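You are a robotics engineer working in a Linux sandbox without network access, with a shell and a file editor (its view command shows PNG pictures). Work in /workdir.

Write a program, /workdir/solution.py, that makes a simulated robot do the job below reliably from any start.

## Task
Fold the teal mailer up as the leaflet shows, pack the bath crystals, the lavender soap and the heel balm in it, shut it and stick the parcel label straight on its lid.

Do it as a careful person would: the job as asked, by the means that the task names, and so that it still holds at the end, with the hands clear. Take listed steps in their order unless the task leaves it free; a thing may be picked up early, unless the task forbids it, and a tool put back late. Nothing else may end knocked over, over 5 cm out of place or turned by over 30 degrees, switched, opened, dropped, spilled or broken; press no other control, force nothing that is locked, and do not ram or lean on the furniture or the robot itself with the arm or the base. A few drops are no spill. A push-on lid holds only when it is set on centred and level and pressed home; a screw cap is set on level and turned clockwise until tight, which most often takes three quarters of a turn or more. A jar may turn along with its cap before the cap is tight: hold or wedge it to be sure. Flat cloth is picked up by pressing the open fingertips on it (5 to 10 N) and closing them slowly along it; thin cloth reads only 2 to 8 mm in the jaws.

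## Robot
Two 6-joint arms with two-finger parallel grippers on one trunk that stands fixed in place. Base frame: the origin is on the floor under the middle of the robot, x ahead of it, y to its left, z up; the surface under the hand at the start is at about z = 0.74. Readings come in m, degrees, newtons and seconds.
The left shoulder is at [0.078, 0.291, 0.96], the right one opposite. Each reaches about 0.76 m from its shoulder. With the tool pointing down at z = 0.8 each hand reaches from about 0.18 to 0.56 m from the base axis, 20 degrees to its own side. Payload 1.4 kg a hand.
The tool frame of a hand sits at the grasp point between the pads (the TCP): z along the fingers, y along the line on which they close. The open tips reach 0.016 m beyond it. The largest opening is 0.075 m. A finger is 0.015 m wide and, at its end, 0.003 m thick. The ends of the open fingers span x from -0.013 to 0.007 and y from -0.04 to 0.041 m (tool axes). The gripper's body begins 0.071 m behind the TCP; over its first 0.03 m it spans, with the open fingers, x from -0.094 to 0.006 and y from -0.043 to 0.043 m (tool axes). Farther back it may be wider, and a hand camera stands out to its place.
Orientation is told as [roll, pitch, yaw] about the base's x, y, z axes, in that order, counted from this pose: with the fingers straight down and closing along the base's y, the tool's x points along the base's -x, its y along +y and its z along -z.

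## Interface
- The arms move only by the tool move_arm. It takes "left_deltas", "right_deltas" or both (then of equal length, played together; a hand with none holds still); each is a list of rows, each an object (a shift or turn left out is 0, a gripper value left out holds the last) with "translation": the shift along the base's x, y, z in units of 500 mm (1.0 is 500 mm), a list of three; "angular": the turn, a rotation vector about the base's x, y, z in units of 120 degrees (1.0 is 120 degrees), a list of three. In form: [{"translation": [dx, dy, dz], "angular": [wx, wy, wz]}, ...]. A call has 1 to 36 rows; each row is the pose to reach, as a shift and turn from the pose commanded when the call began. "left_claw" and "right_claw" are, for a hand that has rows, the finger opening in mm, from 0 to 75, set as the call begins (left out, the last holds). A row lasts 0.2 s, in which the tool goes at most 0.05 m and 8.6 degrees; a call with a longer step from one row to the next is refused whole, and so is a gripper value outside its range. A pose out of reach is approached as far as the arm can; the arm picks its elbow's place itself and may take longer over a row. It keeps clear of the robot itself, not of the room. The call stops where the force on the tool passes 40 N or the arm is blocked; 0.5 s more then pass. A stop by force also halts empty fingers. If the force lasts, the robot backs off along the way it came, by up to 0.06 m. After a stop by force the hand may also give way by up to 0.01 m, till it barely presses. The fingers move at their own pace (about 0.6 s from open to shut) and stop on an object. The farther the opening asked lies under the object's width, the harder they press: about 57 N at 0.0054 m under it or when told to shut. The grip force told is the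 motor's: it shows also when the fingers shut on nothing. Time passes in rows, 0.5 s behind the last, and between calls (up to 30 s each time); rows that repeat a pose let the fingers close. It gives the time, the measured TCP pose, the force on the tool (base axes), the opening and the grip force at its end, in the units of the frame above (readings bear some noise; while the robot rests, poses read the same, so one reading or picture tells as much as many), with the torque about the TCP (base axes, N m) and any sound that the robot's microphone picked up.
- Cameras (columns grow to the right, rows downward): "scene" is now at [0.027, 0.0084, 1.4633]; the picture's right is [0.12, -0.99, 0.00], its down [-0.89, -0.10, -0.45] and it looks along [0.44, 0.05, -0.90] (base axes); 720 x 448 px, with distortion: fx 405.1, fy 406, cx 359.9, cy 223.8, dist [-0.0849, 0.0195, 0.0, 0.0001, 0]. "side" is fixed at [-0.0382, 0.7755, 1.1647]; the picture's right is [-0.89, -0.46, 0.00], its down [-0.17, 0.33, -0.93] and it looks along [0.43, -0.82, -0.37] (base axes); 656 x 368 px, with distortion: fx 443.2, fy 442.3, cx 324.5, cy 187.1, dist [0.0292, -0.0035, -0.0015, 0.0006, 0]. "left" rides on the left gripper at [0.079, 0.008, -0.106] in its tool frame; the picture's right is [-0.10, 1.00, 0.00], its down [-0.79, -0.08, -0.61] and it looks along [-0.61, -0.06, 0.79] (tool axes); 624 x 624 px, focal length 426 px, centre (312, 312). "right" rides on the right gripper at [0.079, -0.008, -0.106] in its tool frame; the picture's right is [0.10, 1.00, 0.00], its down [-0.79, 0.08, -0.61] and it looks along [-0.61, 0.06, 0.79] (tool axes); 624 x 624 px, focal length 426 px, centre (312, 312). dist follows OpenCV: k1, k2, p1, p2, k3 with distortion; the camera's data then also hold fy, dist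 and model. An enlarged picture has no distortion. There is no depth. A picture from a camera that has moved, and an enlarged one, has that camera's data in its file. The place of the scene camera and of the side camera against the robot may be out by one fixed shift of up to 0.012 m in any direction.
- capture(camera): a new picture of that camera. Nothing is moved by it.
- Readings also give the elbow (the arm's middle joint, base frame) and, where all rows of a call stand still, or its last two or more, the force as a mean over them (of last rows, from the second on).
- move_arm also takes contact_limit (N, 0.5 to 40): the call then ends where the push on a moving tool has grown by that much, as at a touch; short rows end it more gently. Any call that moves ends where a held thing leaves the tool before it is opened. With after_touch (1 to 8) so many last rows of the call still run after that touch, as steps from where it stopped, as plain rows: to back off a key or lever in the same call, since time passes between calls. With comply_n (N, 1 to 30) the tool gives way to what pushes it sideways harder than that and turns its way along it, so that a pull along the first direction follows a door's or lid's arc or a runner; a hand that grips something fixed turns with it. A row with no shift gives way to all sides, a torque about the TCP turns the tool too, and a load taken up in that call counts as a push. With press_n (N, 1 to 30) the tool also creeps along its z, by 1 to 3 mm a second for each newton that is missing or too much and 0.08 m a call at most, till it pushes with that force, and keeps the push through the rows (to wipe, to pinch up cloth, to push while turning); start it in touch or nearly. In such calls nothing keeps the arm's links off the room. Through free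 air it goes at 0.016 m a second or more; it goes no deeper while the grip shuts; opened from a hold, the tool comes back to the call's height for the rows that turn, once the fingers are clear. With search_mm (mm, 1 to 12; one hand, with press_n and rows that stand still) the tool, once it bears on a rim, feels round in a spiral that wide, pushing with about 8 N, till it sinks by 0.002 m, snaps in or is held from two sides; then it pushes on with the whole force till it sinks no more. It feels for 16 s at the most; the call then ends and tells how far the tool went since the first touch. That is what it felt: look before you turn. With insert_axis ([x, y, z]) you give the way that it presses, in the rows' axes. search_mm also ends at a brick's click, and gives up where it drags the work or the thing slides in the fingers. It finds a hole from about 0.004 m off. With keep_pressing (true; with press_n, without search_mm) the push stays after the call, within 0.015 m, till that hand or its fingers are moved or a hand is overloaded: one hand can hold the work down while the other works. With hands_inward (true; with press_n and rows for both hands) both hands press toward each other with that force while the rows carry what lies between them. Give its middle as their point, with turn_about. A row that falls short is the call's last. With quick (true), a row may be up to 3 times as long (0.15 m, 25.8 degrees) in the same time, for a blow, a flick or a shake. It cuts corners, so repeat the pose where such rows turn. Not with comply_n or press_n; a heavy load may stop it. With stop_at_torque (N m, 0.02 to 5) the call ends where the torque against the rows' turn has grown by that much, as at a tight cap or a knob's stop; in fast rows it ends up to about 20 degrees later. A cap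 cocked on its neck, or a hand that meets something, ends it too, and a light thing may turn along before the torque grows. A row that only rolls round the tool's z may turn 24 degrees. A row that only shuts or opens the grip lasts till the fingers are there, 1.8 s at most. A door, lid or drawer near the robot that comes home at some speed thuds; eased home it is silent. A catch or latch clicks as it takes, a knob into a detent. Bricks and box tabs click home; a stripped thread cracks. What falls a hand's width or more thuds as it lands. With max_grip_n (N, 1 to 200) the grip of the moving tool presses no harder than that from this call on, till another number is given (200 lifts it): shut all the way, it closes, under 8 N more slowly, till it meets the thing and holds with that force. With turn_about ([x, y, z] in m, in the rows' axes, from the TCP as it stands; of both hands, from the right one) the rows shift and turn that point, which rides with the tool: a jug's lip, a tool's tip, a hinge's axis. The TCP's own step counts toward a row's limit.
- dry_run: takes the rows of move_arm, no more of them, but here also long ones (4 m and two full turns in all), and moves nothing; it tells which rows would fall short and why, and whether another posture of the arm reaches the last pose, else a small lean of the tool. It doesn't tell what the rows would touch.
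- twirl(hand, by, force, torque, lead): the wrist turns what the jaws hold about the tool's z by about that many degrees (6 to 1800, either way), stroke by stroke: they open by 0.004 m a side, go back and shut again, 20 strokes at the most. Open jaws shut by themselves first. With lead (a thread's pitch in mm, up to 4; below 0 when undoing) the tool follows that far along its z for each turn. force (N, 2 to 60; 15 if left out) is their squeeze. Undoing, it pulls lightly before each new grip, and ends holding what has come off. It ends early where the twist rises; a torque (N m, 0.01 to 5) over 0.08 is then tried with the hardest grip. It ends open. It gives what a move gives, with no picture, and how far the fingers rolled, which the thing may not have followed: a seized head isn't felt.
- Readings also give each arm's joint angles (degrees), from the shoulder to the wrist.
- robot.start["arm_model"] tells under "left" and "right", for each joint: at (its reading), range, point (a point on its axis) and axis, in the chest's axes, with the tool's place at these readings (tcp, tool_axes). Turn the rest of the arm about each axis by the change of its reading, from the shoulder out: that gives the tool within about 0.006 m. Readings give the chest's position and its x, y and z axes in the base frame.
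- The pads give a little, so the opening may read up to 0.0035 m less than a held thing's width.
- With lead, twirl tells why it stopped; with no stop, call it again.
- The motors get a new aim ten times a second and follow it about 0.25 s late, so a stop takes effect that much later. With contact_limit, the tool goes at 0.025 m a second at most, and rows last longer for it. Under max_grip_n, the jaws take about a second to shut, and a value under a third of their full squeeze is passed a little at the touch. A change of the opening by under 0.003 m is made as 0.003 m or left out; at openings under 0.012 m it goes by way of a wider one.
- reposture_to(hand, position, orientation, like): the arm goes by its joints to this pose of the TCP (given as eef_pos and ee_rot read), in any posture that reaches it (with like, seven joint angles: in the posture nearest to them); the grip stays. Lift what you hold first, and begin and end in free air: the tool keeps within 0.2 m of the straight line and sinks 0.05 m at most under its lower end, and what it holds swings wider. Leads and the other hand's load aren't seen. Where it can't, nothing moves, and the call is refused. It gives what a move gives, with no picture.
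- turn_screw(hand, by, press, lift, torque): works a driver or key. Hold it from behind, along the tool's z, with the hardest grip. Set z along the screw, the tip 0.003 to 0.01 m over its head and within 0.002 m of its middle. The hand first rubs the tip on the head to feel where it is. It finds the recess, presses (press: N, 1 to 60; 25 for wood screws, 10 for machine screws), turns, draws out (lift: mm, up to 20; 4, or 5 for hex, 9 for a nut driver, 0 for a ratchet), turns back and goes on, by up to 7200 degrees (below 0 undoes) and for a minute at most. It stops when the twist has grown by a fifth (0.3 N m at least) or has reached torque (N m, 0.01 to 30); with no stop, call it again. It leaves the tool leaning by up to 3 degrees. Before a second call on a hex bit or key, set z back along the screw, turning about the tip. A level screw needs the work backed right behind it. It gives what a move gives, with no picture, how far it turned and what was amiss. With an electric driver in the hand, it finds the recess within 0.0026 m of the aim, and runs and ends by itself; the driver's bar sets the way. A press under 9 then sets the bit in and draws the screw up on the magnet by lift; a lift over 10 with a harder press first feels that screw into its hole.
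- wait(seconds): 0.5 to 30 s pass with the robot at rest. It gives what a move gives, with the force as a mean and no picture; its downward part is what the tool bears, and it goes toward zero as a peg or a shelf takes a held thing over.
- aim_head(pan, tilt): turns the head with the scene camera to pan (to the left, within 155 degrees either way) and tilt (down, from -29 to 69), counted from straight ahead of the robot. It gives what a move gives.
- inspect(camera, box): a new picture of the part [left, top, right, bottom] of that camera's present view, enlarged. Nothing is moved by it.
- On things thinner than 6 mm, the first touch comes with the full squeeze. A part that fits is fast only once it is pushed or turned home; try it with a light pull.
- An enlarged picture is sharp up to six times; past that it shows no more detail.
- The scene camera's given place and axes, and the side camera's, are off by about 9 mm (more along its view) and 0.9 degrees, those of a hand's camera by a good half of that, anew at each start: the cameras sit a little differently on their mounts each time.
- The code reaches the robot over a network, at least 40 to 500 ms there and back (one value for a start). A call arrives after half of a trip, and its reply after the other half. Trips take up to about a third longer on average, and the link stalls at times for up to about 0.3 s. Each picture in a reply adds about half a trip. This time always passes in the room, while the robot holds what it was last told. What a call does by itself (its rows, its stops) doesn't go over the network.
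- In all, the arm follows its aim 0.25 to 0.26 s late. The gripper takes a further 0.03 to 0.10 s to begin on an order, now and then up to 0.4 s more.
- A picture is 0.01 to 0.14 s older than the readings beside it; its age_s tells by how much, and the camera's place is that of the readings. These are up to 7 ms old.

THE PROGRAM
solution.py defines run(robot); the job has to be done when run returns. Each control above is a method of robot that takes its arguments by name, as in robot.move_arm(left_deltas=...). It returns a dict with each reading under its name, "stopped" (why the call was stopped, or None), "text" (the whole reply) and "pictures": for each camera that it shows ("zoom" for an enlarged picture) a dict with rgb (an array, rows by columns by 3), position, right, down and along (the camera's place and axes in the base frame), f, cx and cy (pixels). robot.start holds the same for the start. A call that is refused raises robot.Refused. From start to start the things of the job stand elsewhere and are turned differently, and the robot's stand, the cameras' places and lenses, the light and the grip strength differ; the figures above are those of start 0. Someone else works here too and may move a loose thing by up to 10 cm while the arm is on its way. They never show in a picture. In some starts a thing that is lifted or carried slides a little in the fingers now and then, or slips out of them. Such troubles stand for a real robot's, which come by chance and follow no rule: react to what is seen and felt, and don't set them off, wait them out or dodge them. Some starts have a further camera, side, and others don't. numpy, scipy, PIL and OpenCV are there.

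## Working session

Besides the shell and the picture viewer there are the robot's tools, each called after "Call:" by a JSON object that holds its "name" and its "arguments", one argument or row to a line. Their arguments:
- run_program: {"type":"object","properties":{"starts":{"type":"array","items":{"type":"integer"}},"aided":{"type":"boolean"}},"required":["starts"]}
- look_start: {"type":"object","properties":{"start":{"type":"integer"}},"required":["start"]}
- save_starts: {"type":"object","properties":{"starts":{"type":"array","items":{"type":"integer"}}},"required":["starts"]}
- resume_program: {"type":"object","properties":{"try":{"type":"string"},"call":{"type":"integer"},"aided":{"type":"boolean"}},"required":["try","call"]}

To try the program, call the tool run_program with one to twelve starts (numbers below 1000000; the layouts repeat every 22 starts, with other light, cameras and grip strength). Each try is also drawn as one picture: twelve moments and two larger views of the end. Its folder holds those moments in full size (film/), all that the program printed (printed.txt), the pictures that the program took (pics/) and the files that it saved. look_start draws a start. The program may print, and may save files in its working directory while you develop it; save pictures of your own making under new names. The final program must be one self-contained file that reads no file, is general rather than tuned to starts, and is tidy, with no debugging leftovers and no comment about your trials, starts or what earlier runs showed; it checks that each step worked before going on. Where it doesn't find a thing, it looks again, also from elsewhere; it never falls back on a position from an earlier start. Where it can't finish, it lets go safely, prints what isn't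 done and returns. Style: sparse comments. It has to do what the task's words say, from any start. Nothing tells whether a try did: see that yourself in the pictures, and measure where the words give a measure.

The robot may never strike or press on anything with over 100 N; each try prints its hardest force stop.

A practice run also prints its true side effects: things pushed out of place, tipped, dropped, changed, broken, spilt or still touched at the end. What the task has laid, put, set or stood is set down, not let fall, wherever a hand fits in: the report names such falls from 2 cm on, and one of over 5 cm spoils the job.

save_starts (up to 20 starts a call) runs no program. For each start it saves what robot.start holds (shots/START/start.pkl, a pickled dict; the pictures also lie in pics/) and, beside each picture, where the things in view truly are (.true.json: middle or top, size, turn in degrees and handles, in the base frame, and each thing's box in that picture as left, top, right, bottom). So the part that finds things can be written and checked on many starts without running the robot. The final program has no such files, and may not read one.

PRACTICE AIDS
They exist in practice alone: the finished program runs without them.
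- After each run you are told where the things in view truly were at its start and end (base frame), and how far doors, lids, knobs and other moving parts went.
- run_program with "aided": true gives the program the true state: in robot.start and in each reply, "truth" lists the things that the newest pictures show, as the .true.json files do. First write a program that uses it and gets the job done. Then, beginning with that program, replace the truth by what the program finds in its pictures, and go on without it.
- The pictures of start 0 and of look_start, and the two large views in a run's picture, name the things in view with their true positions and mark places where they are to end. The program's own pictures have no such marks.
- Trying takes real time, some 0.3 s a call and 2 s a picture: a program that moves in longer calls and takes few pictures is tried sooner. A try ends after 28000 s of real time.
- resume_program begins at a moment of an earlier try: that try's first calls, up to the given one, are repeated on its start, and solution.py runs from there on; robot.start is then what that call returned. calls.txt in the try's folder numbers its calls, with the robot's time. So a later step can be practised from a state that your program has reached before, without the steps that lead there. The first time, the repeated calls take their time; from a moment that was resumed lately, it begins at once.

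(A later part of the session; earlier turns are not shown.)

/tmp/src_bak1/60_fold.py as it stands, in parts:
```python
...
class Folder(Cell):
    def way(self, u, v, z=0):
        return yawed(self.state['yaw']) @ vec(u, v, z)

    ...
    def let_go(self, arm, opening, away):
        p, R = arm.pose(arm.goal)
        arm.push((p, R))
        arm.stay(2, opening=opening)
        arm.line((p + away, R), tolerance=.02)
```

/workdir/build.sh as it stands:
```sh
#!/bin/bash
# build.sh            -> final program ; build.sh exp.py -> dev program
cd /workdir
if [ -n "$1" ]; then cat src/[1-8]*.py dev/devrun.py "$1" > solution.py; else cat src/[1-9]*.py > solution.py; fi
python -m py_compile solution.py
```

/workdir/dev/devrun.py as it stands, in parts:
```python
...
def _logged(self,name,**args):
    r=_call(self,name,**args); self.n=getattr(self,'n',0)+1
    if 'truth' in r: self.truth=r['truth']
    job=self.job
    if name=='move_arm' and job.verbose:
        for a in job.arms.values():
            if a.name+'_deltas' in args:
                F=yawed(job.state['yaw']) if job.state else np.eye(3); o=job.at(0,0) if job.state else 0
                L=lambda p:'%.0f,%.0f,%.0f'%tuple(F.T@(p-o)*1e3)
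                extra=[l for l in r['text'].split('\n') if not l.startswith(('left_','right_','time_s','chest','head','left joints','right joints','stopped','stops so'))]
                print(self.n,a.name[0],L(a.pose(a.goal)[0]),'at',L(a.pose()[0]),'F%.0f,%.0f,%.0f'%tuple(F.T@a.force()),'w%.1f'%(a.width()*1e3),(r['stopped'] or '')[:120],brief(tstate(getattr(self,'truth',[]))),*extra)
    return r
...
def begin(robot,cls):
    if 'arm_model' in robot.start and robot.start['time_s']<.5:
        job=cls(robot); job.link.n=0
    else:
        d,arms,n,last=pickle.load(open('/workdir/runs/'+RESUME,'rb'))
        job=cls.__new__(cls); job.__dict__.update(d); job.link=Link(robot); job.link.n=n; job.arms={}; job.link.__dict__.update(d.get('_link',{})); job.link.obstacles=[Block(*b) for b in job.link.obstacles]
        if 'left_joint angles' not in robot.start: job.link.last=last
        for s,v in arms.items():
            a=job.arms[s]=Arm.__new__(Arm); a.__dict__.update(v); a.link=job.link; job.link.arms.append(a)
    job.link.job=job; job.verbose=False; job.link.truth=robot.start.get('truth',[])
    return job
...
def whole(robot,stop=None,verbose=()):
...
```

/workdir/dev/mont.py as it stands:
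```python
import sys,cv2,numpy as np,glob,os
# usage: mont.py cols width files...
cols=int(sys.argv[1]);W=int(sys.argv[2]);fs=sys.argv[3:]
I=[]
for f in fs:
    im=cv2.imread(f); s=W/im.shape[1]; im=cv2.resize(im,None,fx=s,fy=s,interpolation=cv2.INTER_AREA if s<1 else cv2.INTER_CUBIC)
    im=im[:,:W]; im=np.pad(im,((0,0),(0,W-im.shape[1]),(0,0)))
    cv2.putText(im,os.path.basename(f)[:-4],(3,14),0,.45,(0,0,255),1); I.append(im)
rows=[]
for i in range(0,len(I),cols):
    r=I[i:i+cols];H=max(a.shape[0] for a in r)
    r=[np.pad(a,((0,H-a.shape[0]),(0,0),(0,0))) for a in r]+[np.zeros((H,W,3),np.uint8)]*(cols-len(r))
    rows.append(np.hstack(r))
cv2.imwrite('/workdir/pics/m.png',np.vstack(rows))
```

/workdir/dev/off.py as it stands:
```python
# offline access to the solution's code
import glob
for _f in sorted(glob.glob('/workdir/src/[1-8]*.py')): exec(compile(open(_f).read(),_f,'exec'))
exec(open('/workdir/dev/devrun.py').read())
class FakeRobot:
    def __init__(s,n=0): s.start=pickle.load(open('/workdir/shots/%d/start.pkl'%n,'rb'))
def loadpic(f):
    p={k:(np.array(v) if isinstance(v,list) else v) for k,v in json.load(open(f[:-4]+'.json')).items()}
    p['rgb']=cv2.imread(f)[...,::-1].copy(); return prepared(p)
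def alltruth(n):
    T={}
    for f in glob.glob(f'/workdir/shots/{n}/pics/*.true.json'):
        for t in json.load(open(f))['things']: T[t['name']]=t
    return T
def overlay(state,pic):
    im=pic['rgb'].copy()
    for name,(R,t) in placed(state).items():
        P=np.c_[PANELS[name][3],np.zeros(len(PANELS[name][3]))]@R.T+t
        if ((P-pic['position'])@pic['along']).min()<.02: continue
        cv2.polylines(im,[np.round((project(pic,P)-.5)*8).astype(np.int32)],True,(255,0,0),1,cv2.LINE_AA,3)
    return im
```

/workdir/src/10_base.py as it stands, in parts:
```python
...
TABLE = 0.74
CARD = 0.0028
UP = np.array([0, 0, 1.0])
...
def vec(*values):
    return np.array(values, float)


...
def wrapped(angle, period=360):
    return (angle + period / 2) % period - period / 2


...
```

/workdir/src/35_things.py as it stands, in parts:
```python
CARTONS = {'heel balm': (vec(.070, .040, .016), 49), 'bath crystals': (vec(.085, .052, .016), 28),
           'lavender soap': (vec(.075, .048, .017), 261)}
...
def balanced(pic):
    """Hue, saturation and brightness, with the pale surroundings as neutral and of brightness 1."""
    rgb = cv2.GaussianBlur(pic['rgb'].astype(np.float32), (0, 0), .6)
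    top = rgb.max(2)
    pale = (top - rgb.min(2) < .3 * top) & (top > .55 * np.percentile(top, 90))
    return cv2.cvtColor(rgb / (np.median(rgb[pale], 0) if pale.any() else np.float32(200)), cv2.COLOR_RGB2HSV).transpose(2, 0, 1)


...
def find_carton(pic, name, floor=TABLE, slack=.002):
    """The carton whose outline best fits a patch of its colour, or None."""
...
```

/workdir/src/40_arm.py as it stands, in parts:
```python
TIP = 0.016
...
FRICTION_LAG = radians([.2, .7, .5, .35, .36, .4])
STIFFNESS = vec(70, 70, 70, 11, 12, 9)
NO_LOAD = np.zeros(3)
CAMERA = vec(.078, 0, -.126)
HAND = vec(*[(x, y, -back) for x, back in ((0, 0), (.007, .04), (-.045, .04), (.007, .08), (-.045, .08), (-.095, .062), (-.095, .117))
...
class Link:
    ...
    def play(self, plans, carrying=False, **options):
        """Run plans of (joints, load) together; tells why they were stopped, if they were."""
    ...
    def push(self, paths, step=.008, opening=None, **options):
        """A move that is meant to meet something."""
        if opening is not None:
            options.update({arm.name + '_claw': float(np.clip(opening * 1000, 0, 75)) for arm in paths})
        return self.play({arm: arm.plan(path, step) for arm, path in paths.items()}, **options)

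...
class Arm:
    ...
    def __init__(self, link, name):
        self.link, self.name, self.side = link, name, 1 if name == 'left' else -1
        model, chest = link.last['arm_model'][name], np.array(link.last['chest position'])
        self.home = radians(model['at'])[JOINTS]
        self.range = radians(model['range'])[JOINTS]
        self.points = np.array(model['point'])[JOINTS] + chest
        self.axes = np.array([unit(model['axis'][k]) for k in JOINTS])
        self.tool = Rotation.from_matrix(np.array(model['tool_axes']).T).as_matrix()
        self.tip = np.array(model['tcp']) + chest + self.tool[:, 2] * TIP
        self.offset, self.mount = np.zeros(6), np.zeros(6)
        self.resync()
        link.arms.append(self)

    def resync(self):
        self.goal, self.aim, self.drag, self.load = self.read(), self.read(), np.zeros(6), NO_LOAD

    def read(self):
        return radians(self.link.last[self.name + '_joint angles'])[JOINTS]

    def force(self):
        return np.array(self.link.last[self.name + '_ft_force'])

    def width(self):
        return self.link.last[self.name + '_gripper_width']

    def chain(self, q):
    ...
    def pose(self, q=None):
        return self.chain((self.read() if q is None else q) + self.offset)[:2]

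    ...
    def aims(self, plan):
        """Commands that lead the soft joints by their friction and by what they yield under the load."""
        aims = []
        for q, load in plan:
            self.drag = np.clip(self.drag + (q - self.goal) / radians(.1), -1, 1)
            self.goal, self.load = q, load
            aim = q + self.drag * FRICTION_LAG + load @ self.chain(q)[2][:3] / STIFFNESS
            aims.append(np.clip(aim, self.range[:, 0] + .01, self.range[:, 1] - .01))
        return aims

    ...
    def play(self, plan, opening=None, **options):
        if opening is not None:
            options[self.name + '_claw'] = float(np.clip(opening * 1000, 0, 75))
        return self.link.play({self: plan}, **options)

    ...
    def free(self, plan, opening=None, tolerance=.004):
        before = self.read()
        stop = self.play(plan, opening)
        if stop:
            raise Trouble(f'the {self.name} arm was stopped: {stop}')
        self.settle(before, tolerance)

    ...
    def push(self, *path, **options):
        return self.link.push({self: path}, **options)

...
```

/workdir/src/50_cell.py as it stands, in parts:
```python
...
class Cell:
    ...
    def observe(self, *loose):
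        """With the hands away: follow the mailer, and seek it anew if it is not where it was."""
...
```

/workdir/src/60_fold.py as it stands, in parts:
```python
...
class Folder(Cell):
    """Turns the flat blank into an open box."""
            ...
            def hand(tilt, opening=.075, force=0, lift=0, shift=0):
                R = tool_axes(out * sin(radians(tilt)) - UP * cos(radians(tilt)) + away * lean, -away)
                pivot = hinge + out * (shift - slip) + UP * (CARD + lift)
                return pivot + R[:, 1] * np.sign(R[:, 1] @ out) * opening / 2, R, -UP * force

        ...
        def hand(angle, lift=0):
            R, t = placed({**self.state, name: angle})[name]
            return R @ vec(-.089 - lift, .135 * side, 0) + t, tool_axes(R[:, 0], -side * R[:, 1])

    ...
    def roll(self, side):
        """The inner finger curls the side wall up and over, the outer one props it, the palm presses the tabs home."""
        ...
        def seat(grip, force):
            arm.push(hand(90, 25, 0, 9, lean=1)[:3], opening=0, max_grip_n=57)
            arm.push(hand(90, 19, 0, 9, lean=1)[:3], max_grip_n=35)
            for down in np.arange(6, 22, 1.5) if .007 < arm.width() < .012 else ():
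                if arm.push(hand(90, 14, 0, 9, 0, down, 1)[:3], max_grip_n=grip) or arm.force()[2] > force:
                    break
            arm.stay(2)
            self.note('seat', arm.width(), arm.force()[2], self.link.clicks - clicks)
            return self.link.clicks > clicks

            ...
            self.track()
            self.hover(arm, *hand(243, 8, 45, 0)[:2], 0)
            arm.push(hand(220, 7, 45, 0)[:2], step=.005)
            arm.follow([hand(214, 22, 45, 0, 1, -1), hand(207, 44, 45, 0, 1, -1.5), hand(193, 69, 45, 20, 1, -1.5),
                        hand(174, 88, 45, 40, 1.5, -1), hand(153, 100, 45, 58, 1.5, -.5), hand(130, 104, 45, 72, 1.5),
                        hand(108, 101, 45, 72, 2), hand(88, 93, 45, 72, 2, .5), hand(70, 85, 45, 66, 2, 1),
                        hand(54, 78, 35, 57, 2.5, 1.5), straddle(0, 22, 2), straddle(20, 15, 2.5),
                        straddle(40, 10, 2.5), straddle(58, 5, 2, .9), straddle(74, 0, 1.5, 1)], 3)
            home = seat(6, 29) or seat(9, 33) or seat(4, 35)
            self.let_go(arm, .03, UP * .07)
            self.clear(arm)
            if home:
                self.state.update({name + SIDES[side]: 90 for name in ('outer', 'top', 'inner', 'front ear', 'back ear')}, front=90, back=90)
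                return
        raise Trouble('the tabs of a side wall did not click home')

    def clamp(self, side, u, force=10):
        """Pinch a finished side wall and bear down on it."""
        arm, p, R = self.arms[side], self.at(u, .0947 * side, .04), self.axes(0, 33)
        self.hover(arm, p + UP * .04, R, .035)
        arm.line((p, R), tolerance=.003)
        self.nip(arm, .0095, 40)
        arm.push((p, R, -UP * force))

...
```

```bash
cd /workdir && python - <<'E'
s=open('src/40_arm.py').read()
s=s.replace("""        self.offset, self.mount = np.zeros(6), np.zeros(6)
        self.resync()""","""        self.offset, self.mount, self.lever = np.zeros(6), np.zeros(6), np.zeros(3)
        self.resync()""")
s=s.replace("""    def resync(self):
        self.goal, self.aim, self.drag, self.load = self.read(), self.read(), np.zeros(6), NO_LOAD
""","""    def resync(self):
        \"\"\"After a stop: the command lies as far beyond the readings as the remaining load tells.\"\"\"
        self.goal, self.aim, self.drag, self.load = self.read(), self.read(), np.zeros(6), NO_LOAD
        if norm(self.force()) > 9:
            _, R, J = self.chain(self.goal)
            torque = self.link.last[self.name + '_torque'] - np.cross(R[:, 2] * TIP, self.force())
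            self.aim, self.load = self.goal - np.r_[self.force(), torque] @ J / STIFFNESS, -self.force()
""")
s=s.replace("""            aim = q + self.drag * FRICTION_LAG + load @ self.chain(q)[2][:3] / STIFFNESS
""","""            _, R, J = self.chain(q)
            aim = q + self.drag * FRICTION_LAG + np.r_[load, np.cross(R @ self.lever, load)] @ J / STIFFNESS
""")
s=s.replace("CAMERA = vec(.078, 0, -.126)","CAMERA, PALM = vec(.078, 0, -.126), vec(.006, 0, -.079)")
s=s.replace("""        before = self.read()
        stop = self.play(plan, opening)
""","""        before = self.read()
        stop, self.lever = self.play(plan, opening), np.zeros(3)
""")
open('src/40_arm.py','w').write(s)
s=open('src/60_fold.py').read()
s=s.replace("""            for down in np.arange(6, 22, 1.5) if .007 < arm.width() < .012 else ():
                if arm.push(hand(90, 14, 0, 9, 0, down, 1)[:3], max_grip_n=grip) or arm.force()[2] > force:
                    break
""","""            (p, R), arm.lever = hand(90, 14, 0, 9, lean=1)[:2], PALM
            for down in np.arange(8, 42, 2.5) if .007 < arm.width() < .012 else ():
                if arm.push((p, R, self.way(.3, -.1 * side, -1) * down), max_grip_n=grip) or norm(arm.force()) > force:
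                    break
""").replace("seat(6, 29) or seat(9, 33) or seat(4, 35)","seat(6, 30) or seat(9, 33) or seat(4, 35)")
open('src/60_fold.py','w').write(s)
s=open('dev/devrun.py').read()
s=s.replace("a.__dict__.update(v); a.link=job.link;","a.lever=np.zeros(3); a.__dict__.update(v); a.link=job.link;")
s=s.replace("""(r['stopped'] or '')[:120],""","""(r['stopped'] or '')[:120],*([np.round(degrees(a.aim-a.read()+np.r_[a.force(),r[a.name+'_torque']-np.cross(a.pose()[1][:,2]*TIP,a.force())]@a.chain(a.read())[2]/STIFFNESS),1)] if job.verbose==2 else []),""")
open('dev/devrun.py','w').write(s)
E
cat > dev/e.py <<'E'
RESUME='079_start0/ck_rollL.pkl'
def fold(self,*a):
    global ONLY
    ONLY=["topL","innerL","front"]; self.verbose=2; self.roll(1); self.verbose=False; ONLY=None
    self.let_go(self.arms[-1], .02, UP * .05); self.observe(); self.clamp(1, .005); self.roll(-1); self.let_go(self.arms[1], .035, UP * .05); self.observe('lid')
Folder.fold=fold
def run(robot): whole(robot)
E
./build.sh dev/e.py
```

```text
(no output)
```

Call:
{"name": "resume_program", "arguments": {
  "try": "079_start0",
  "call": 358,
  "aided": true
}}

```text
start 0: the program ran to its end; ended at 1219 s after 230 calls; force stops 0; side effects: none; picture: runs/084_start0/film.png
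truly, at the start (base frame, m): teal mailer middle [0.345, 0.034, 0.741], turned -94.0 degrees; bath crystals middle [0.48, 0.276, 0.748], turned -140.0 degrees; teal mailer inside top [0.349, 0.034, 0.743], turned -94.0 degrees; lavender soap middle [0.407, 0.4, 0.748], turned 60.0 degrees; heel balm middle [0.299, -0.25, 0.748], turned -10.0 degrees; parcel label middle [0.506, -0.308, 0.815], turned -117.0 degrees; teal mailer right front ear middle [0.249, -0.081, 0.741], turned to -0.0 degrees (shut 90.0, open 0.0); teal mailer right outer wall middle [0.338, -0.096, 0.741], turned to -0.0 degrees (shut 90.0, open 0.0); teal mailer right wall top middle [0.335, -0.13, 0.741], turned to 0.0 degrees (shut 90.0, open 0.0); teal mailer front wall middle [0.255, 0.04, 0.741], turned to 0.0 degrees (shut 90.0, open 0.0); teal mailer left front ear middle [0.264, 0.161, 0.741], turned to -0.0 degrees (shut 90.0, open 0.0); teal mailer left outer wall middle [0.353, 0.164, 0.741], turned to -0.0 degrees (shut 90.0, open 0.0); teal mailer right inner wall middle [0.333, -0.165, 0.741], turned to 0.0 degrees (shut 90.0, open 0.0); teal mailer left wall top middle [0.356, 0.199, 0.741], turned to 0.0 degrees (shut 90.0, open 0.0); teal mailer left inner wall middle [0.358, 0.233, 0.741], turned to 0.0 degrees (shut 90.0, open 0.0); teal mailer right back ear middle [0.427, -0.092, 0.741], turned to 0.0 degrees (shut 90.0, open 0.0)
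truly, at the end (base frame, m): teal mailer middle [0.397, -0.024, 0.741], turned -98.0 degrees; bath crystals middle [0.404, 0.012, 0.751], turned 173.0 degrees; teal mailer inside top [0.401, -0.025, 0.743], turned -98.0 degrees; lavender soap middle [0.407, 0.4, 0.748], turned 60.0 degrees; heel balm middle [0.39, -0.067, 0.751], turned -6.0 degrees; parcel label middle [0.506, -0.308, 0.815], turned -117.0 degrees; label feeder middle [0.536, -0.324, 0.777], turned -117.0 degrees; teal mailer right lid wing middle [0.443, -0.142, 0.863], turned to 0.5 degrees (shut 90.0, open 0.0); teal mailer right wall top middle [0.384, -0.119, 0.805], turned to 89.5 degrees (shut 90.0, open 0.0); teal mailer right front ear middle [0.351, -0.114, 0.772], turned to 89.5 degrees (shut 90.0, open 0.0); teal mailer right outer wall middle [0.384, -0.122, 0.773], turned to 89.6 degrees (shut 90.0, open 0.0); teal mailer right inner wall middle [0.385, -0.115, 0.774], turned to 89.9 degrees (shut 90.0, open 0.0); teal mailer right back ear middle [0.417, -0.123, 0.772], turned to 89.5 degrees (shut 90.0, open 0.0); teal mailer left wall top middle [0.409, 0.07, 0.805], turned to 80.8 degrees (shut 90.0, open 0.0); teal mailer left lid wing middle [0.472, 0.077, 0.863], turned to 0.4 degrees (shut 90.0, open 0.0); teal mailer left front ear middle [0.376, 0.074, 0.772], turned to 89.5 degrees (shut 90.0, open 0.0)
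truly, parts that move: teal mailer right front ear turns from 90 (shut) to 0 (open) degrees: -0 at the start, -9.2 to 152.3 on the way, 89.5 at the end; teal mailer right outer wall turns from 90 (shut) to 0 (open) degrees: -0 at the start, -0.1 to 90.4 on the way, 89.6 at the end; teal mailer right wall top turns from 90 (shut) to 0 (open) degrees: 0 at the start, 0 to 99 on the way, 89.5 at the end; teal mailer front wall turns from 90 (shut) to 0 (open) degrees: 0 at the start, 0 to 139.3 on the way, 89.4 at the end; teal mailer left front ear turns from 90 (shut) to 0 (open) degrees: -0 at the start, -9.2 to 151.3 on the way, 89.5 at the end; teal mailer left outer wall turns from 90 (shut) to 0 (open) degrees: -0 at the start, -0.1 to 91 on the way, 89.6 at the end; teal mailer right inner wall turns from 90 (shut) to 0 (open) degrees: 0 at the start, 0 to 108.3 on the way, 89.9 at the end; teal mailer left wall top turns from 90 (shut) to 0 (open) degrees: 0 at the start, 0 to 83.2 on the way, 80.8 at the end
.700 0 
448 seat 0.009 34.600 2 
CK fold 461 | est (391,19,1.1) back=90 beL=90 beR=90 front=90 feL=90 feR=90 innerL=90 innerR=90 outerL=90 outerR=90 topL=90 topR=90 | true (392,18,1.0) back=89 beL=90 front=89 feL=90 feR=90 innerL=98 outerL=90 topL=82 topR=90
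483 pick heel balm [ 0.4108 -0.4038  0.74  ] 163.574 [-0.0013 -0.0008  0.    ] 162.796 
503 in box heel balm -0.001 -0.044 0.575 
508 pick bath crystals [0.5185 0.4087 0.74  ] 13.028 [ 0.0015 -0.026   0.    ] 13.341 
515 TROUBLE the left hand has no proper hold (391,-2,0.0) back=89 beL=90 front=89 feL=90 innerL=98 outerL=90 topL=81 topR=90
525 pick bath crystals [0.5282 0.3111 0.74  ] 13.302 [-0.0003  0.0017  0.    ] 13.271 
548 pick bath crystals [0.3962 0.0346 0.74  ] -0.393 None None 
548 TROUBLE the bath crystals is not where it was (393,-11,-3.0) back=90 beL=90 front=89 feL=90 innerL=98 outerL=90 topL=81 topR=90
559 pick bath crystals [0.4014 0.0256 0.74  ] 177.856 None None 
559 TROUBLE the bath crystals is not where it was (395,-18,-5.0) back=90 beL=90 front=89 feL=90 innerL=98 outerL=90 topL=81 topR=90
570 pick bath crystals [0.4047 0.0188 0.74  ] 175.061 None None 
570 TROUBLE the bath crystals is not where it was (397,-22,-7.0) back=90 beL=90 front=89 feL=90 innerL=98 outerL=90 topL=81 topR=90
581 pick bath crystals [0.407  0.0156 0.74  ] 174.148 None None 
581 TROUBLE the bath crystals is not where it was (397,-24,-8.0) back=90 beL=90 front=89 feL=90 innerL=98 outerL=90 topL=81 topR=90
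FAILED 588 Trouble('the bath crystals is not in the mailer') (397,-24,-8.0) back=89 beR=90 front=89 feL=90 feR=90 innerR=90 outerR=90 topL=81 topR=90
  File "solution.py", line 1732, in whole
    f(); job.stage=i; save(job,name)
    ~^^
  File "solution.py", line 1725, in <lambda>
    steps=[('cal',job.calibrate),('room',prep),('fold',lambda:job.fold(*job.places[:2])),('pack',lambda:job.pack(job.places[2])),
                                                                                                        ~~~~~~~~^^^^^^^^^^^^^^^
  File "solution.py", line 1556, in pack
    self.until(f'the {name} is not in the mailer', lambda: self.in_box(name), lambda: self.stow(name), 6)
    ~~~~~~~~~~^^^^^^^^^^^^^^^^^^^^^^^^^^^^^^^^^^^^^^^^^^^^^^^^^^^^^^^^^^^^^^^^^^^^^^^^^^^^^^^^^^^^^^^^^^^
  File "solution.py", line 801, in until
    raise Trouble(complaint)

   T bath crystals [ 2. 36. 11.] 180 0
   T lavender soap [-44. 421.   8.] 67 0
   T heel balm [ -2. -44.  11.] 1 0
   T parcel label [ 144. -269.   75.] -110 0
```

```bash
cd /workdir && sed -n '2,4p;18,90p' runs/084_start0/printed.txt | cut -c1-220
```

```text
360 l 12,243,130 at 12,244,129 F0,2,1 w0.0  [-0.1  0.2  0.2 -1.8  0.   0.3] (388,19,-1.0) front=82 innerL=14
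361 l 12,243,8 at 10,242,9 F-1,-0,2 w0.0  [ 0.2  0.9 -0.8  0.1 -1.6  0.7] (388,19,-1.0) front=82 innerL=14
362 l 12,220,7 at 11,224,5 F-0,2,2 w0.0  [ 0.1  0.2  0.1 -1.  -0.   0.7] (388,19,-1.0) front=82 innerL=15
376 l 12,83,26 at 13,80,28 F1,1,4 w31.9  [ 0.   0.3 -0.1 -1.2  1.1  0.2] (386,15,0.0) front=83 innerL=75 topL=76
377 l 12,89,23 at 11,85,22 F0,-1,1 w21.8  [ 0.6  0.6  0.   0.  -0.9 -0.1] (386,14,1.0) front=83 innerL=97 topL=69
378 l 12,94,25 at 14,92,23 F2,-3,-3 w8.8  [ 0.  -1.   0.  -0.7 -1.2  1.2] (387,14,0.0) front=83 innerL=112 topL=68
379 l 12,94,19 at 14,93,22 F-1,-1,5 w8.8  [-0.1 -0.3 -0.  -1.7  0.7  0.3] (387,14,0.0) front=83 innerL=112 topL=68
380 l 12,94,14 at 17,93,19 F-5,0,10 w9.2  [ 0.2  0.6  0.2  0.1 -0.1 -0.1] (388,15,0.0) front=83 innerL=112 topL=68
381 l 12,94,14 at 17,93,17 F-4,1,10 w9.2  [0.  0.4 0.1 0.8 0.1 0.1] (388,15,0.0) front=83 innerL=111 topL=69
382 l 12,94,14 at 17,93,16 F-5,0,12 w9.2  [ 0.2  0.2  0.1  0.9 -0.8  0.1] (388,15,0.0) front=83 innerL=111 topL=69
383 l 12,94,14 at 17,92,16 F-5,2,14 w9.2  [-0.4  0.2  0.3  0.8  0.8  0.1] (388,15,0.0) front=83 innerL=110 topL=70
384 l 12,94,14 at 17,93,15 F-5,1,17 w9.2  [-0.3  0.2  0.1  1.   0.2  0.3] (388,15,0.0) front=83 innerL=109 topL=71
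385 l 12,94,14 at 17,93,14 F-5,-0,19 w9.2  [-0.1 -0.1 -0.5 -0.1 -0.1  0.8] (388,15,0.0) front=83 innerL=108 topL=72
386 l 12,94,14 at 16,93,14 F-6,0,25 w9.2  [-0.1 -0.9 -0.8 -0.8  0.7  1. ] (388,15,0.0) front=83 innerL=107 topL=73
387 l 12,94,14 at 16,93,13 F-7,0,25 w9.2  [-0.1 -0.4 -0.4  0.5  0.3  0.7] (388,15,0.0) front=83 innerL=104 topL=77
388 l 12,94,14 at 16,93,13 F-7,1,25 w9.2  [-0.2  0.1 -0.2  1.  -0.2  0.7] (388,15,0.0) front=84 innerL=100 topL=80 heard: click, click
389 l 12,94,14 at 15,94,10 F-5,1,28 w9.2  [-0.5 -0.6 -0.8 -0.6  0.4  0.5] (388,15,0.0) front=87 innerL=100 topL=81
390 l 12,94,14 at 14,94,8 F-7,-0,28 w9.2  [ 0.1 -0.1 -0.1  1.2 -0.9  0.7] (388,15,0.0) front=87 innerL=99 topL=82
391 l 12,94,14 at 13,94,8 F-8,0,29 w9.2  [-0.1  0.2 -0.   1.8 -0.4  0.7] (388,15,0.0) front=87 innerL=98 topL=82
392 l 12,94,14 at 13,94,8 F-7,-1,30 w9.2  [ 0.1 -0.1 -0.6  0.  -1.1  1.1] (388,15,0.0) front=87 innerL=98 topL=83
392 seat 0.009 29.500 2 
393 l 12,94,14 at 19,93,16 F-1,-1,2 w9.2  [ 0.1 -0.6 -0.   1.  -0.7  0.2] (388,15,0.0) front=87 innerL=97 topL=83
394 l 12,94,14 at 18,91,16 F1,-1,1 w30.1  [-0.1 -0.2 -0.   1.6 -0.5 -0.1] (388,15,0.0) front=87 innerL=97 topL=83
395 l 12,94,84 at 14,95,84 F-0,0,-1 w30.4  [-0.1 -0.3 -0.5  2.3 -0.5  0. ] (388,15,0.0) front=88 innerL=97 topL=83
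396 l 12,94,130 at 14,96,130 F-0,-0,-1 w30.4  [ 0.1 -0.6 -0.   1.4 -0.6  0.4] (388,15,0.0) front=88 innerL=97 topL=83
397 l -20,200,130 at -21,200,130 F1,-1,1 w30.4  [ 0.1 -0.8 -0.1 -2.1 -0.7 -0.1] (388,15,0.0) front=88
398 l -124,399,210 at -126,398,210 F-0,-1,-0 w74.8  [-0.3  0.5 -0.5 -0.  -0.9  0. ] (388,15,0.0) front=88 innerL=97
405 observe (388,17,-0.1)  0.632 TRUE (389,16,0.0) back=87 beL=90 front=88 feL=90 innerL=97 innerR=14 outerL=90 topL=83 
412 track (388,16,-0.3)  0.544 TRUE (389,15,0.0) back=87 beL=90 front=88 feL=90 innerL=98 outerL=90 topL=83 
433 seat 0.018 6.700 0 
448 seat 0.009 34.600 2 
CK fold 461 | est (391,19,1.1) back=90 beL=90 beR=90 front=90 feL=90 feR=90 innerL=90 innerR=90 outerL=90 outerR=90 topL=90 topR=90 | true (392,18,1.0) back=89 beL=90 front=89 feL=90 feR=90 innerL=98 outerL=90 topL=82 to
483 pick heel balm [ 0.4108 -0.4038  0.74  ] 163.574 [-0.0013 -0.0008  0.    ] 162.796 
503 in box heel balm -0.001 -0.044 0.575 
508 pick bath crystals [0.5185 0.4087 0.74  ] 13.028 [ 0.0015 -0.026   0.    ] 13.341 
515 TROUBLE the left hand has no proper hold (391,-2,0.0) back=89 beL=90 front=89 feL=90 innerL=98 outerL=90 topL=81 topR=90
525 pick bath crystals [0.5282 0.3111 0.74  ] 13.302 [-0.0003  0.0017  0.    ] 13.271 
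548 pick bath crystals [0.3962 0.0346 0.74  ] -0.393 None None 
548 TROUBLE the bath crystals is not where it was (393,-11,-3.0) back=90 beL=90 front=89 feL=90 innerL=98 outerL=90 topL=81 topR=90
559 pick bath crystals [0.4014 0.0256 0.74  ] 177.856 None None 
559 TROUBLE the bath crystals is not where it was (395,-18,-5.0) back=90 beL=90 front=89 feL=90 innerL=98 outerL=90 topL=81 topR=90
570 pick bath crystals [0.4047 0.0188 0.74  ] 175.061 None None 
570 TROUBLE the bath crystals is not where it was (397,-22,-7.0) back=90 beL=90 front=89 feL=90 innerL=98 outerL=90 topL=81 topR=90
581 pick bath crystals [0.407  0.0156 0.74  ] 174.148 None None 
581 TROUBLE the bath crystals is not where it was (397,-24,-8.0) back=90 beL=90 front=89 feL=90 innerL=98 outerL=90 topL=81 topR=90
FAILED 588 Trouble('the bath crystals is not in the mailer') (397,-24,-8.0) back=89 beR=90 front=89 feL=90 feR=90 innerR=90 outerR=90 topL=81 topR=90
  File "solution.py", line 1732, in whole
    f(); job.stage=i; save(job,name)
    ~^^
  File "solution.py", line 1725, in <lambda>
    steps=[('cal',job.calibrate),('room',prep),('fold',lambda:job.fold(*job.places[:2])),('pack',lambda:job.pack(job.places[2])),
                                                                                                        ~~~~~~~~^^^^^^^^^^^^^^^
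  File "solution.py", line 1556, in pack
    self.until(f'the {name} is not in the mailer', lambda: self.in_box(name), lambda: self.stow(name), 6)
    ~~~~~~~~~~^^^^^^^^^^^^^^^^^^^^^^^^^^^^^^^^^^^^^^^^^^^^^^^^^^^^^^^^^^^^^^^^^^^^^^^^^^^^^^^^^^^^^^^^^^^
  File "solution.py", line 801, in until
    raise Trouble(complaint)

   T bath crystals [ 2. 36. 11.] 180 0
   T lavender soap [-44. 421.   8.] 67 0
   T heel balm [ -2. -44.  11.] 1 0
   T parcel label [ 144. -269.   75.] -110 0
```

```bash
cd /workdir
cat src/35_things.py; ls runs/084_start0/pics | tail -32 | grep png | tr '\n' ' '; cd runs/084_start0/pics; python /workdir/dev/mont.py 2 640 $(ls *zoom.png | tail -12 | head -2); ls /workdir/pics/m.png
```

```text
CARTONS = {'heel balm': (vec(.070, .040, .016), 49), 'bath crystals': (vec(.085, .052, .016), 28),
           'lavender soap': (vec(.075, .048, .017), 261)}
LABEL = vec(.100, .076, 0)
FEEDER = vec(.118, .120, .075)
CORNERS = vec(*[(u, v, z) for u in (-.5, .5) for v in (-.5, .5) for z in (0, 1)])


class Block:
    """An upright box: the middle of its underside, its turn and its size."""

    def __init__(self, foot, yaw, size):
        self.foot, self.yaw, self.size = np.array(foot, float), yaw, size

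    def at(self, *point):
        return self.foot + yawed(self.yaw) @ vec(*point)

    def corners(self):
        return self.foot + CORNERS * self.size @ yawed(self.yaw).T

    def rim(self):
        return self.foot + rim_samples(CORNERS[[0, 4, 6, 2], :2] * self.size[:2], .01)[0] @ yawed(self.yaw).T

    def gaps(self, points):
        """How far each point is from the block."""
        local = (points - self.foot) @ yawed(self.yaw) - UP * self.size / 2
        return norm(np.maximum(abs(local) - self.size / 2, 0), axis=-1)


def balanced(pic):
    """Hue, saturation and brightness, with the pale surroundings as neutral and of brightness 1."""
    rgb = cv2.GaussianBlur(pic['rgb'].astype(np.float32), (0, 0), .6)
    top = rgb.max(2)
    pale = (top - rgb.min(2) < .3 * top) & (top > .55 * np.percentile(top, 90))
    return cv2.cvtColor(rgb / (np.median(rgb[pale], 0) if pale.any() else np.float32(200)), cv2.COLOR_RGB2HSV).transpose(2, 0, 1)


def on_level(pic, uv, height):
    """Where the rays of these pixels meet a level plane."""
    want = (uv - (pic['cx'], pic['cy'])) / pic['f']
    ray, (eye, axes) = want, camera_pose(pic)
    for _ in range(6):
        rays = np.c_[ray, np.ones(len(ray))] @ axes.T
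        ray = ray + (uv - project(pic, eye + rays)) / pic['f']
    return eye + rays * ((height - eye[2]) / np.minimum(rays[:, 2], -1e-3))[:, None]


def find_carton(pic, name, floor=TABLE, slack=.002):
    """The carton whose outline best fits a patch of its colour, or None."""
    size, colour = CARTONS[name]
    hue, saturation, brightness = balanced(pic)
    mask = (abs(wrapped(hue - colour)) < (10 if colour < 90 else 25)) & (saturation > .15) & (brightness > .12)
    mask = cv2.morphologyEx(mask.astype(np.uint8), cv2.MORPH_CLOSE, np.ones((3, 3), np.uint8))
    angles = radians(np.arange(0, 360, 10))
    normals, best = np.array([cos(angles), sin(angles)]), (slack, None)
    for contour in cv2.findContours(mask, cv2.RETR_EXTERNAL, cv2.CHAIN_APPROX_NONE)[0]:
        hull = cv2.convexHull(contour)[:, 0]
        top = on_level(pic, hull + .5, floor + size[2] / 2)
        centre, (a, b), yaw = cv2.minAreaRect(top[:, :2].astype(np.float32))
        inside = cv2.fillConvexPoly(np.zeros_like(mask), hull, 1) > 0
        if not .6 < a * b / (size[0] * size[1]) < 2.4 or not .15 < mask[inside].mean() < .85:
            continue
        reach, scale = ((hull + .5) @ normals).max(0), norm(top[0] - pic['position']) / pic['f']

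        def misses(x):
            seen = (project(pic, Block((x[0], x[1], floor), x[2], size).corners()) @ normals).max(0)
            return np.r_[(seen - reach) * scale + x[3], x[3]]

        for start in (yaw, yaw + 90):
            fit = optimize.least_squares(misses, [*centre, start, 0], x_scale=[.01, .01, 10, .01])
            if np.sqrt(np.mean(fit.fun ** 2)) < best[0]:
                best = (np.sqrt(np.mean(fit.fun ** 2)), Block((*fit.x[:2], floor), fit.x[2], size))
    return best[1]


def spot_label(pic):
    """Rough place of a white sheet that has the dark feeder round its far end, or None."""
    height, half, best = TABLE + FEEDER[2], 25, (.62, None)
    brightness = plan_view(pic, balanced(pic)[2], height)
    light, dark = (brightness > .5).astype(np.float32), ((brightness < .42) & (brightness > 0)).astype(np.float32)
    grid = np.mgrid[-half:half + 1, -half:half + 1].transpose(1, 2, 0) * CELL
    for yaw in range(-75, 76, 5):
        u, v = (grid @ yawed(yaw)[:2, :2]).transpose(2, 0, 1)
        beyond = np.maximum(abs(u) - LABEL[0] / 2, abs(v) - LABEL[1] / 2)
        sheet, rim = beyond < -.002, (beyond > .003) & (beyond < .018) & (u > -.012)
        score = cv2.filter2D(light, -1, sheet / sheet.sum()) * cv2.filter2D(dark, -1, rim / rim.sum())
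        if score.max() > best[0]:
            best = (score.max(), Block((*GRID.reshape(-1, 2)[score.argmax()], height), yaw, LABEL))
    return best[1]


def fit_label(pic, label):
    """Lay the label's outline on the falls from white to a darker ground; None if too few are found."""
    grey = cv2.GaussianBlur(pic['rgb'][..., 0].astype(np.float32), (0, 0), .8)
    rim, normals = rim_samples(CORNERS[[0, 4, 6, 2], :2] * LABEL[:2], .003)
    for reach in (.008, .005, .003, .003):
        steps = np.arange(-reach - .002, reach + .002, .0002)
        line = sample(grey, project(pic, label.foot + (rim[:, None] + steps[:, None] * normals[:, None]) @ yawed(label.yaw).T))
        outside = np.maximum.accumulate(line[:, ::-1], 1)[:, ::-1]
        fall = outside[:, :-16] - outside[:, 16:]
        ok, out = fall.max(1) > .3 * np.percentile(line, 90), steps[8:-8][fall.argmax(1)]
        if ok.mean() < .45:
            return None
        J = np.c_[normals[:, :2], np.cross(rim, normals)[:, 2], np.ones(len(rim))][ok]
        x = optimize.least_squares(lambda x: np.r_[J @ x - out[ok], x[3]], np.zeros(4), loss='cauchy', f_scale=reach / 5).x
        label = Block(label.at(x[0], x[1], 0), label.yaw + degrees(x[2]), LABEL)
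    return label if (abs(J @ x - out[ok]) < .0015).sum() > .4 * len(rim) else None


def bare_table(pic):
    """How far each cell of GRID is from anything but the bare table, and the x of the table's near edge."""
    _, saturation, brightness = balanced(pic)
    bare = plan_view(pic, ((saturation < .2) & (brightness > .45)).astype(np.float32)) > .5
    rows, covered = GRID[:, 0, 0], bare | (plan_view(pic, pic['mask']) > .5)
    edge = rows[(covered[:, abs(GRID[0, :, 1]) < .35].mean(1) < .45) & (rows < .4)].max(initial=rows[0]) + CELL / 2
    return ndimage.distance_transform_edt(ndimage.median_filter(bare, 3) & (GRID[..., 0] > edge)) * CELL, edge
600_zoom.png 603_left.png 609_scene.png 610_zoom.png 611_zoom.png 614_left.png 620_scene.png 621_zoom.png 622_zoom.png 625_left.png 631_scene.png 632_zoom.png 633_zoom.png 636_left.png 642_scene.png 643_zoom.png /workdir/pics/m.png
```

```bash
cd /workdir && ls runs/084_start0/pics | grep png | tail -26 | tr '\n' ' '; cd runs/084_start0/pics; cd /workdir; python dev/mont.py 2 640 runs/084_start0/pics/600_zoom.png runs/084_start0/pics/610_zoom.png; cat > dev/t.py <<'E'
exec(open('/workdir/dev/off.py').read())
for n in (599,600,610,621):
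  try: pic=loadpic('/workdir/runs/084_start0/pics/%d_zoom.png'%n)
  except Exception: continue
  for name in CARTONS:
    c=find_carton(pic,name,TABLE+CARD,.01); print(n,name,pic['rgb'].shape,c and (c.foot,c.yaw))
  h,s,b=balanced(pic); m=(abs(wrapped(h-28))<10)&(s>.15)&(b>.12); cv2.imwrite('/workdir/pics/k%d.png'%n,m*255)
E
python dev/t.py
```

```text
558_zoom.png 559_zoom.png 560_zoom.png 563_left.png 575_scene.png 576_zoom.png 577_zoom.png 580_left.png 598_scene.png 599_zoom.png 600_zoom.png 603_left.png 609_scene.png 610_zoom.png 611_zoom.png 614_left.png 620_scene.png 621_zoom.png 622_zoom.png 625_left.png 631_scene.png 632_zoom.png 633_zoom.png 636_left.png 642_scene.png 643_zoom.png 599 heel balm (450, 720, 3) (array([ 0.3785, -0.0538,  0.7428]), np.float64(0.6094016169321471))
599 bath crystals (450, 720, 3) None
599 lavender soap (450, 720, 3) None
600 heel balm (450, 720, 3) (array([ 0.3785, -0.0541,  0.7428]), np.float64(0.7128657761020655))
600 bath crystals (450, 720, 3) None
600 lavender soap (450, 720, 3) None
610 heel balm (450, 720, 3) (array([ 0.3801, -0.0636,  0.7428]), np.float64(178.37877807814166))
610 bath crystals (450, 720, 3) None
610 lavender soap (450, 720, 3) None
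621 heel balm (450, 720, 3) (array([ 0.3803, -0.0702,  0.7428]), np.float64(175.7972454001891))
621 bath crystals (450, 720, 3) (array([0.3815, 0.0177, 0.7428]), np.float64(86.41786598634927))
621 lavender soap (450, 720, 3) None[ WARN:0@0.839] global loadsave.cpp:1063 imwrite_ Unsupported depth image for selected encoder is fallbacked to CV_8U.
```

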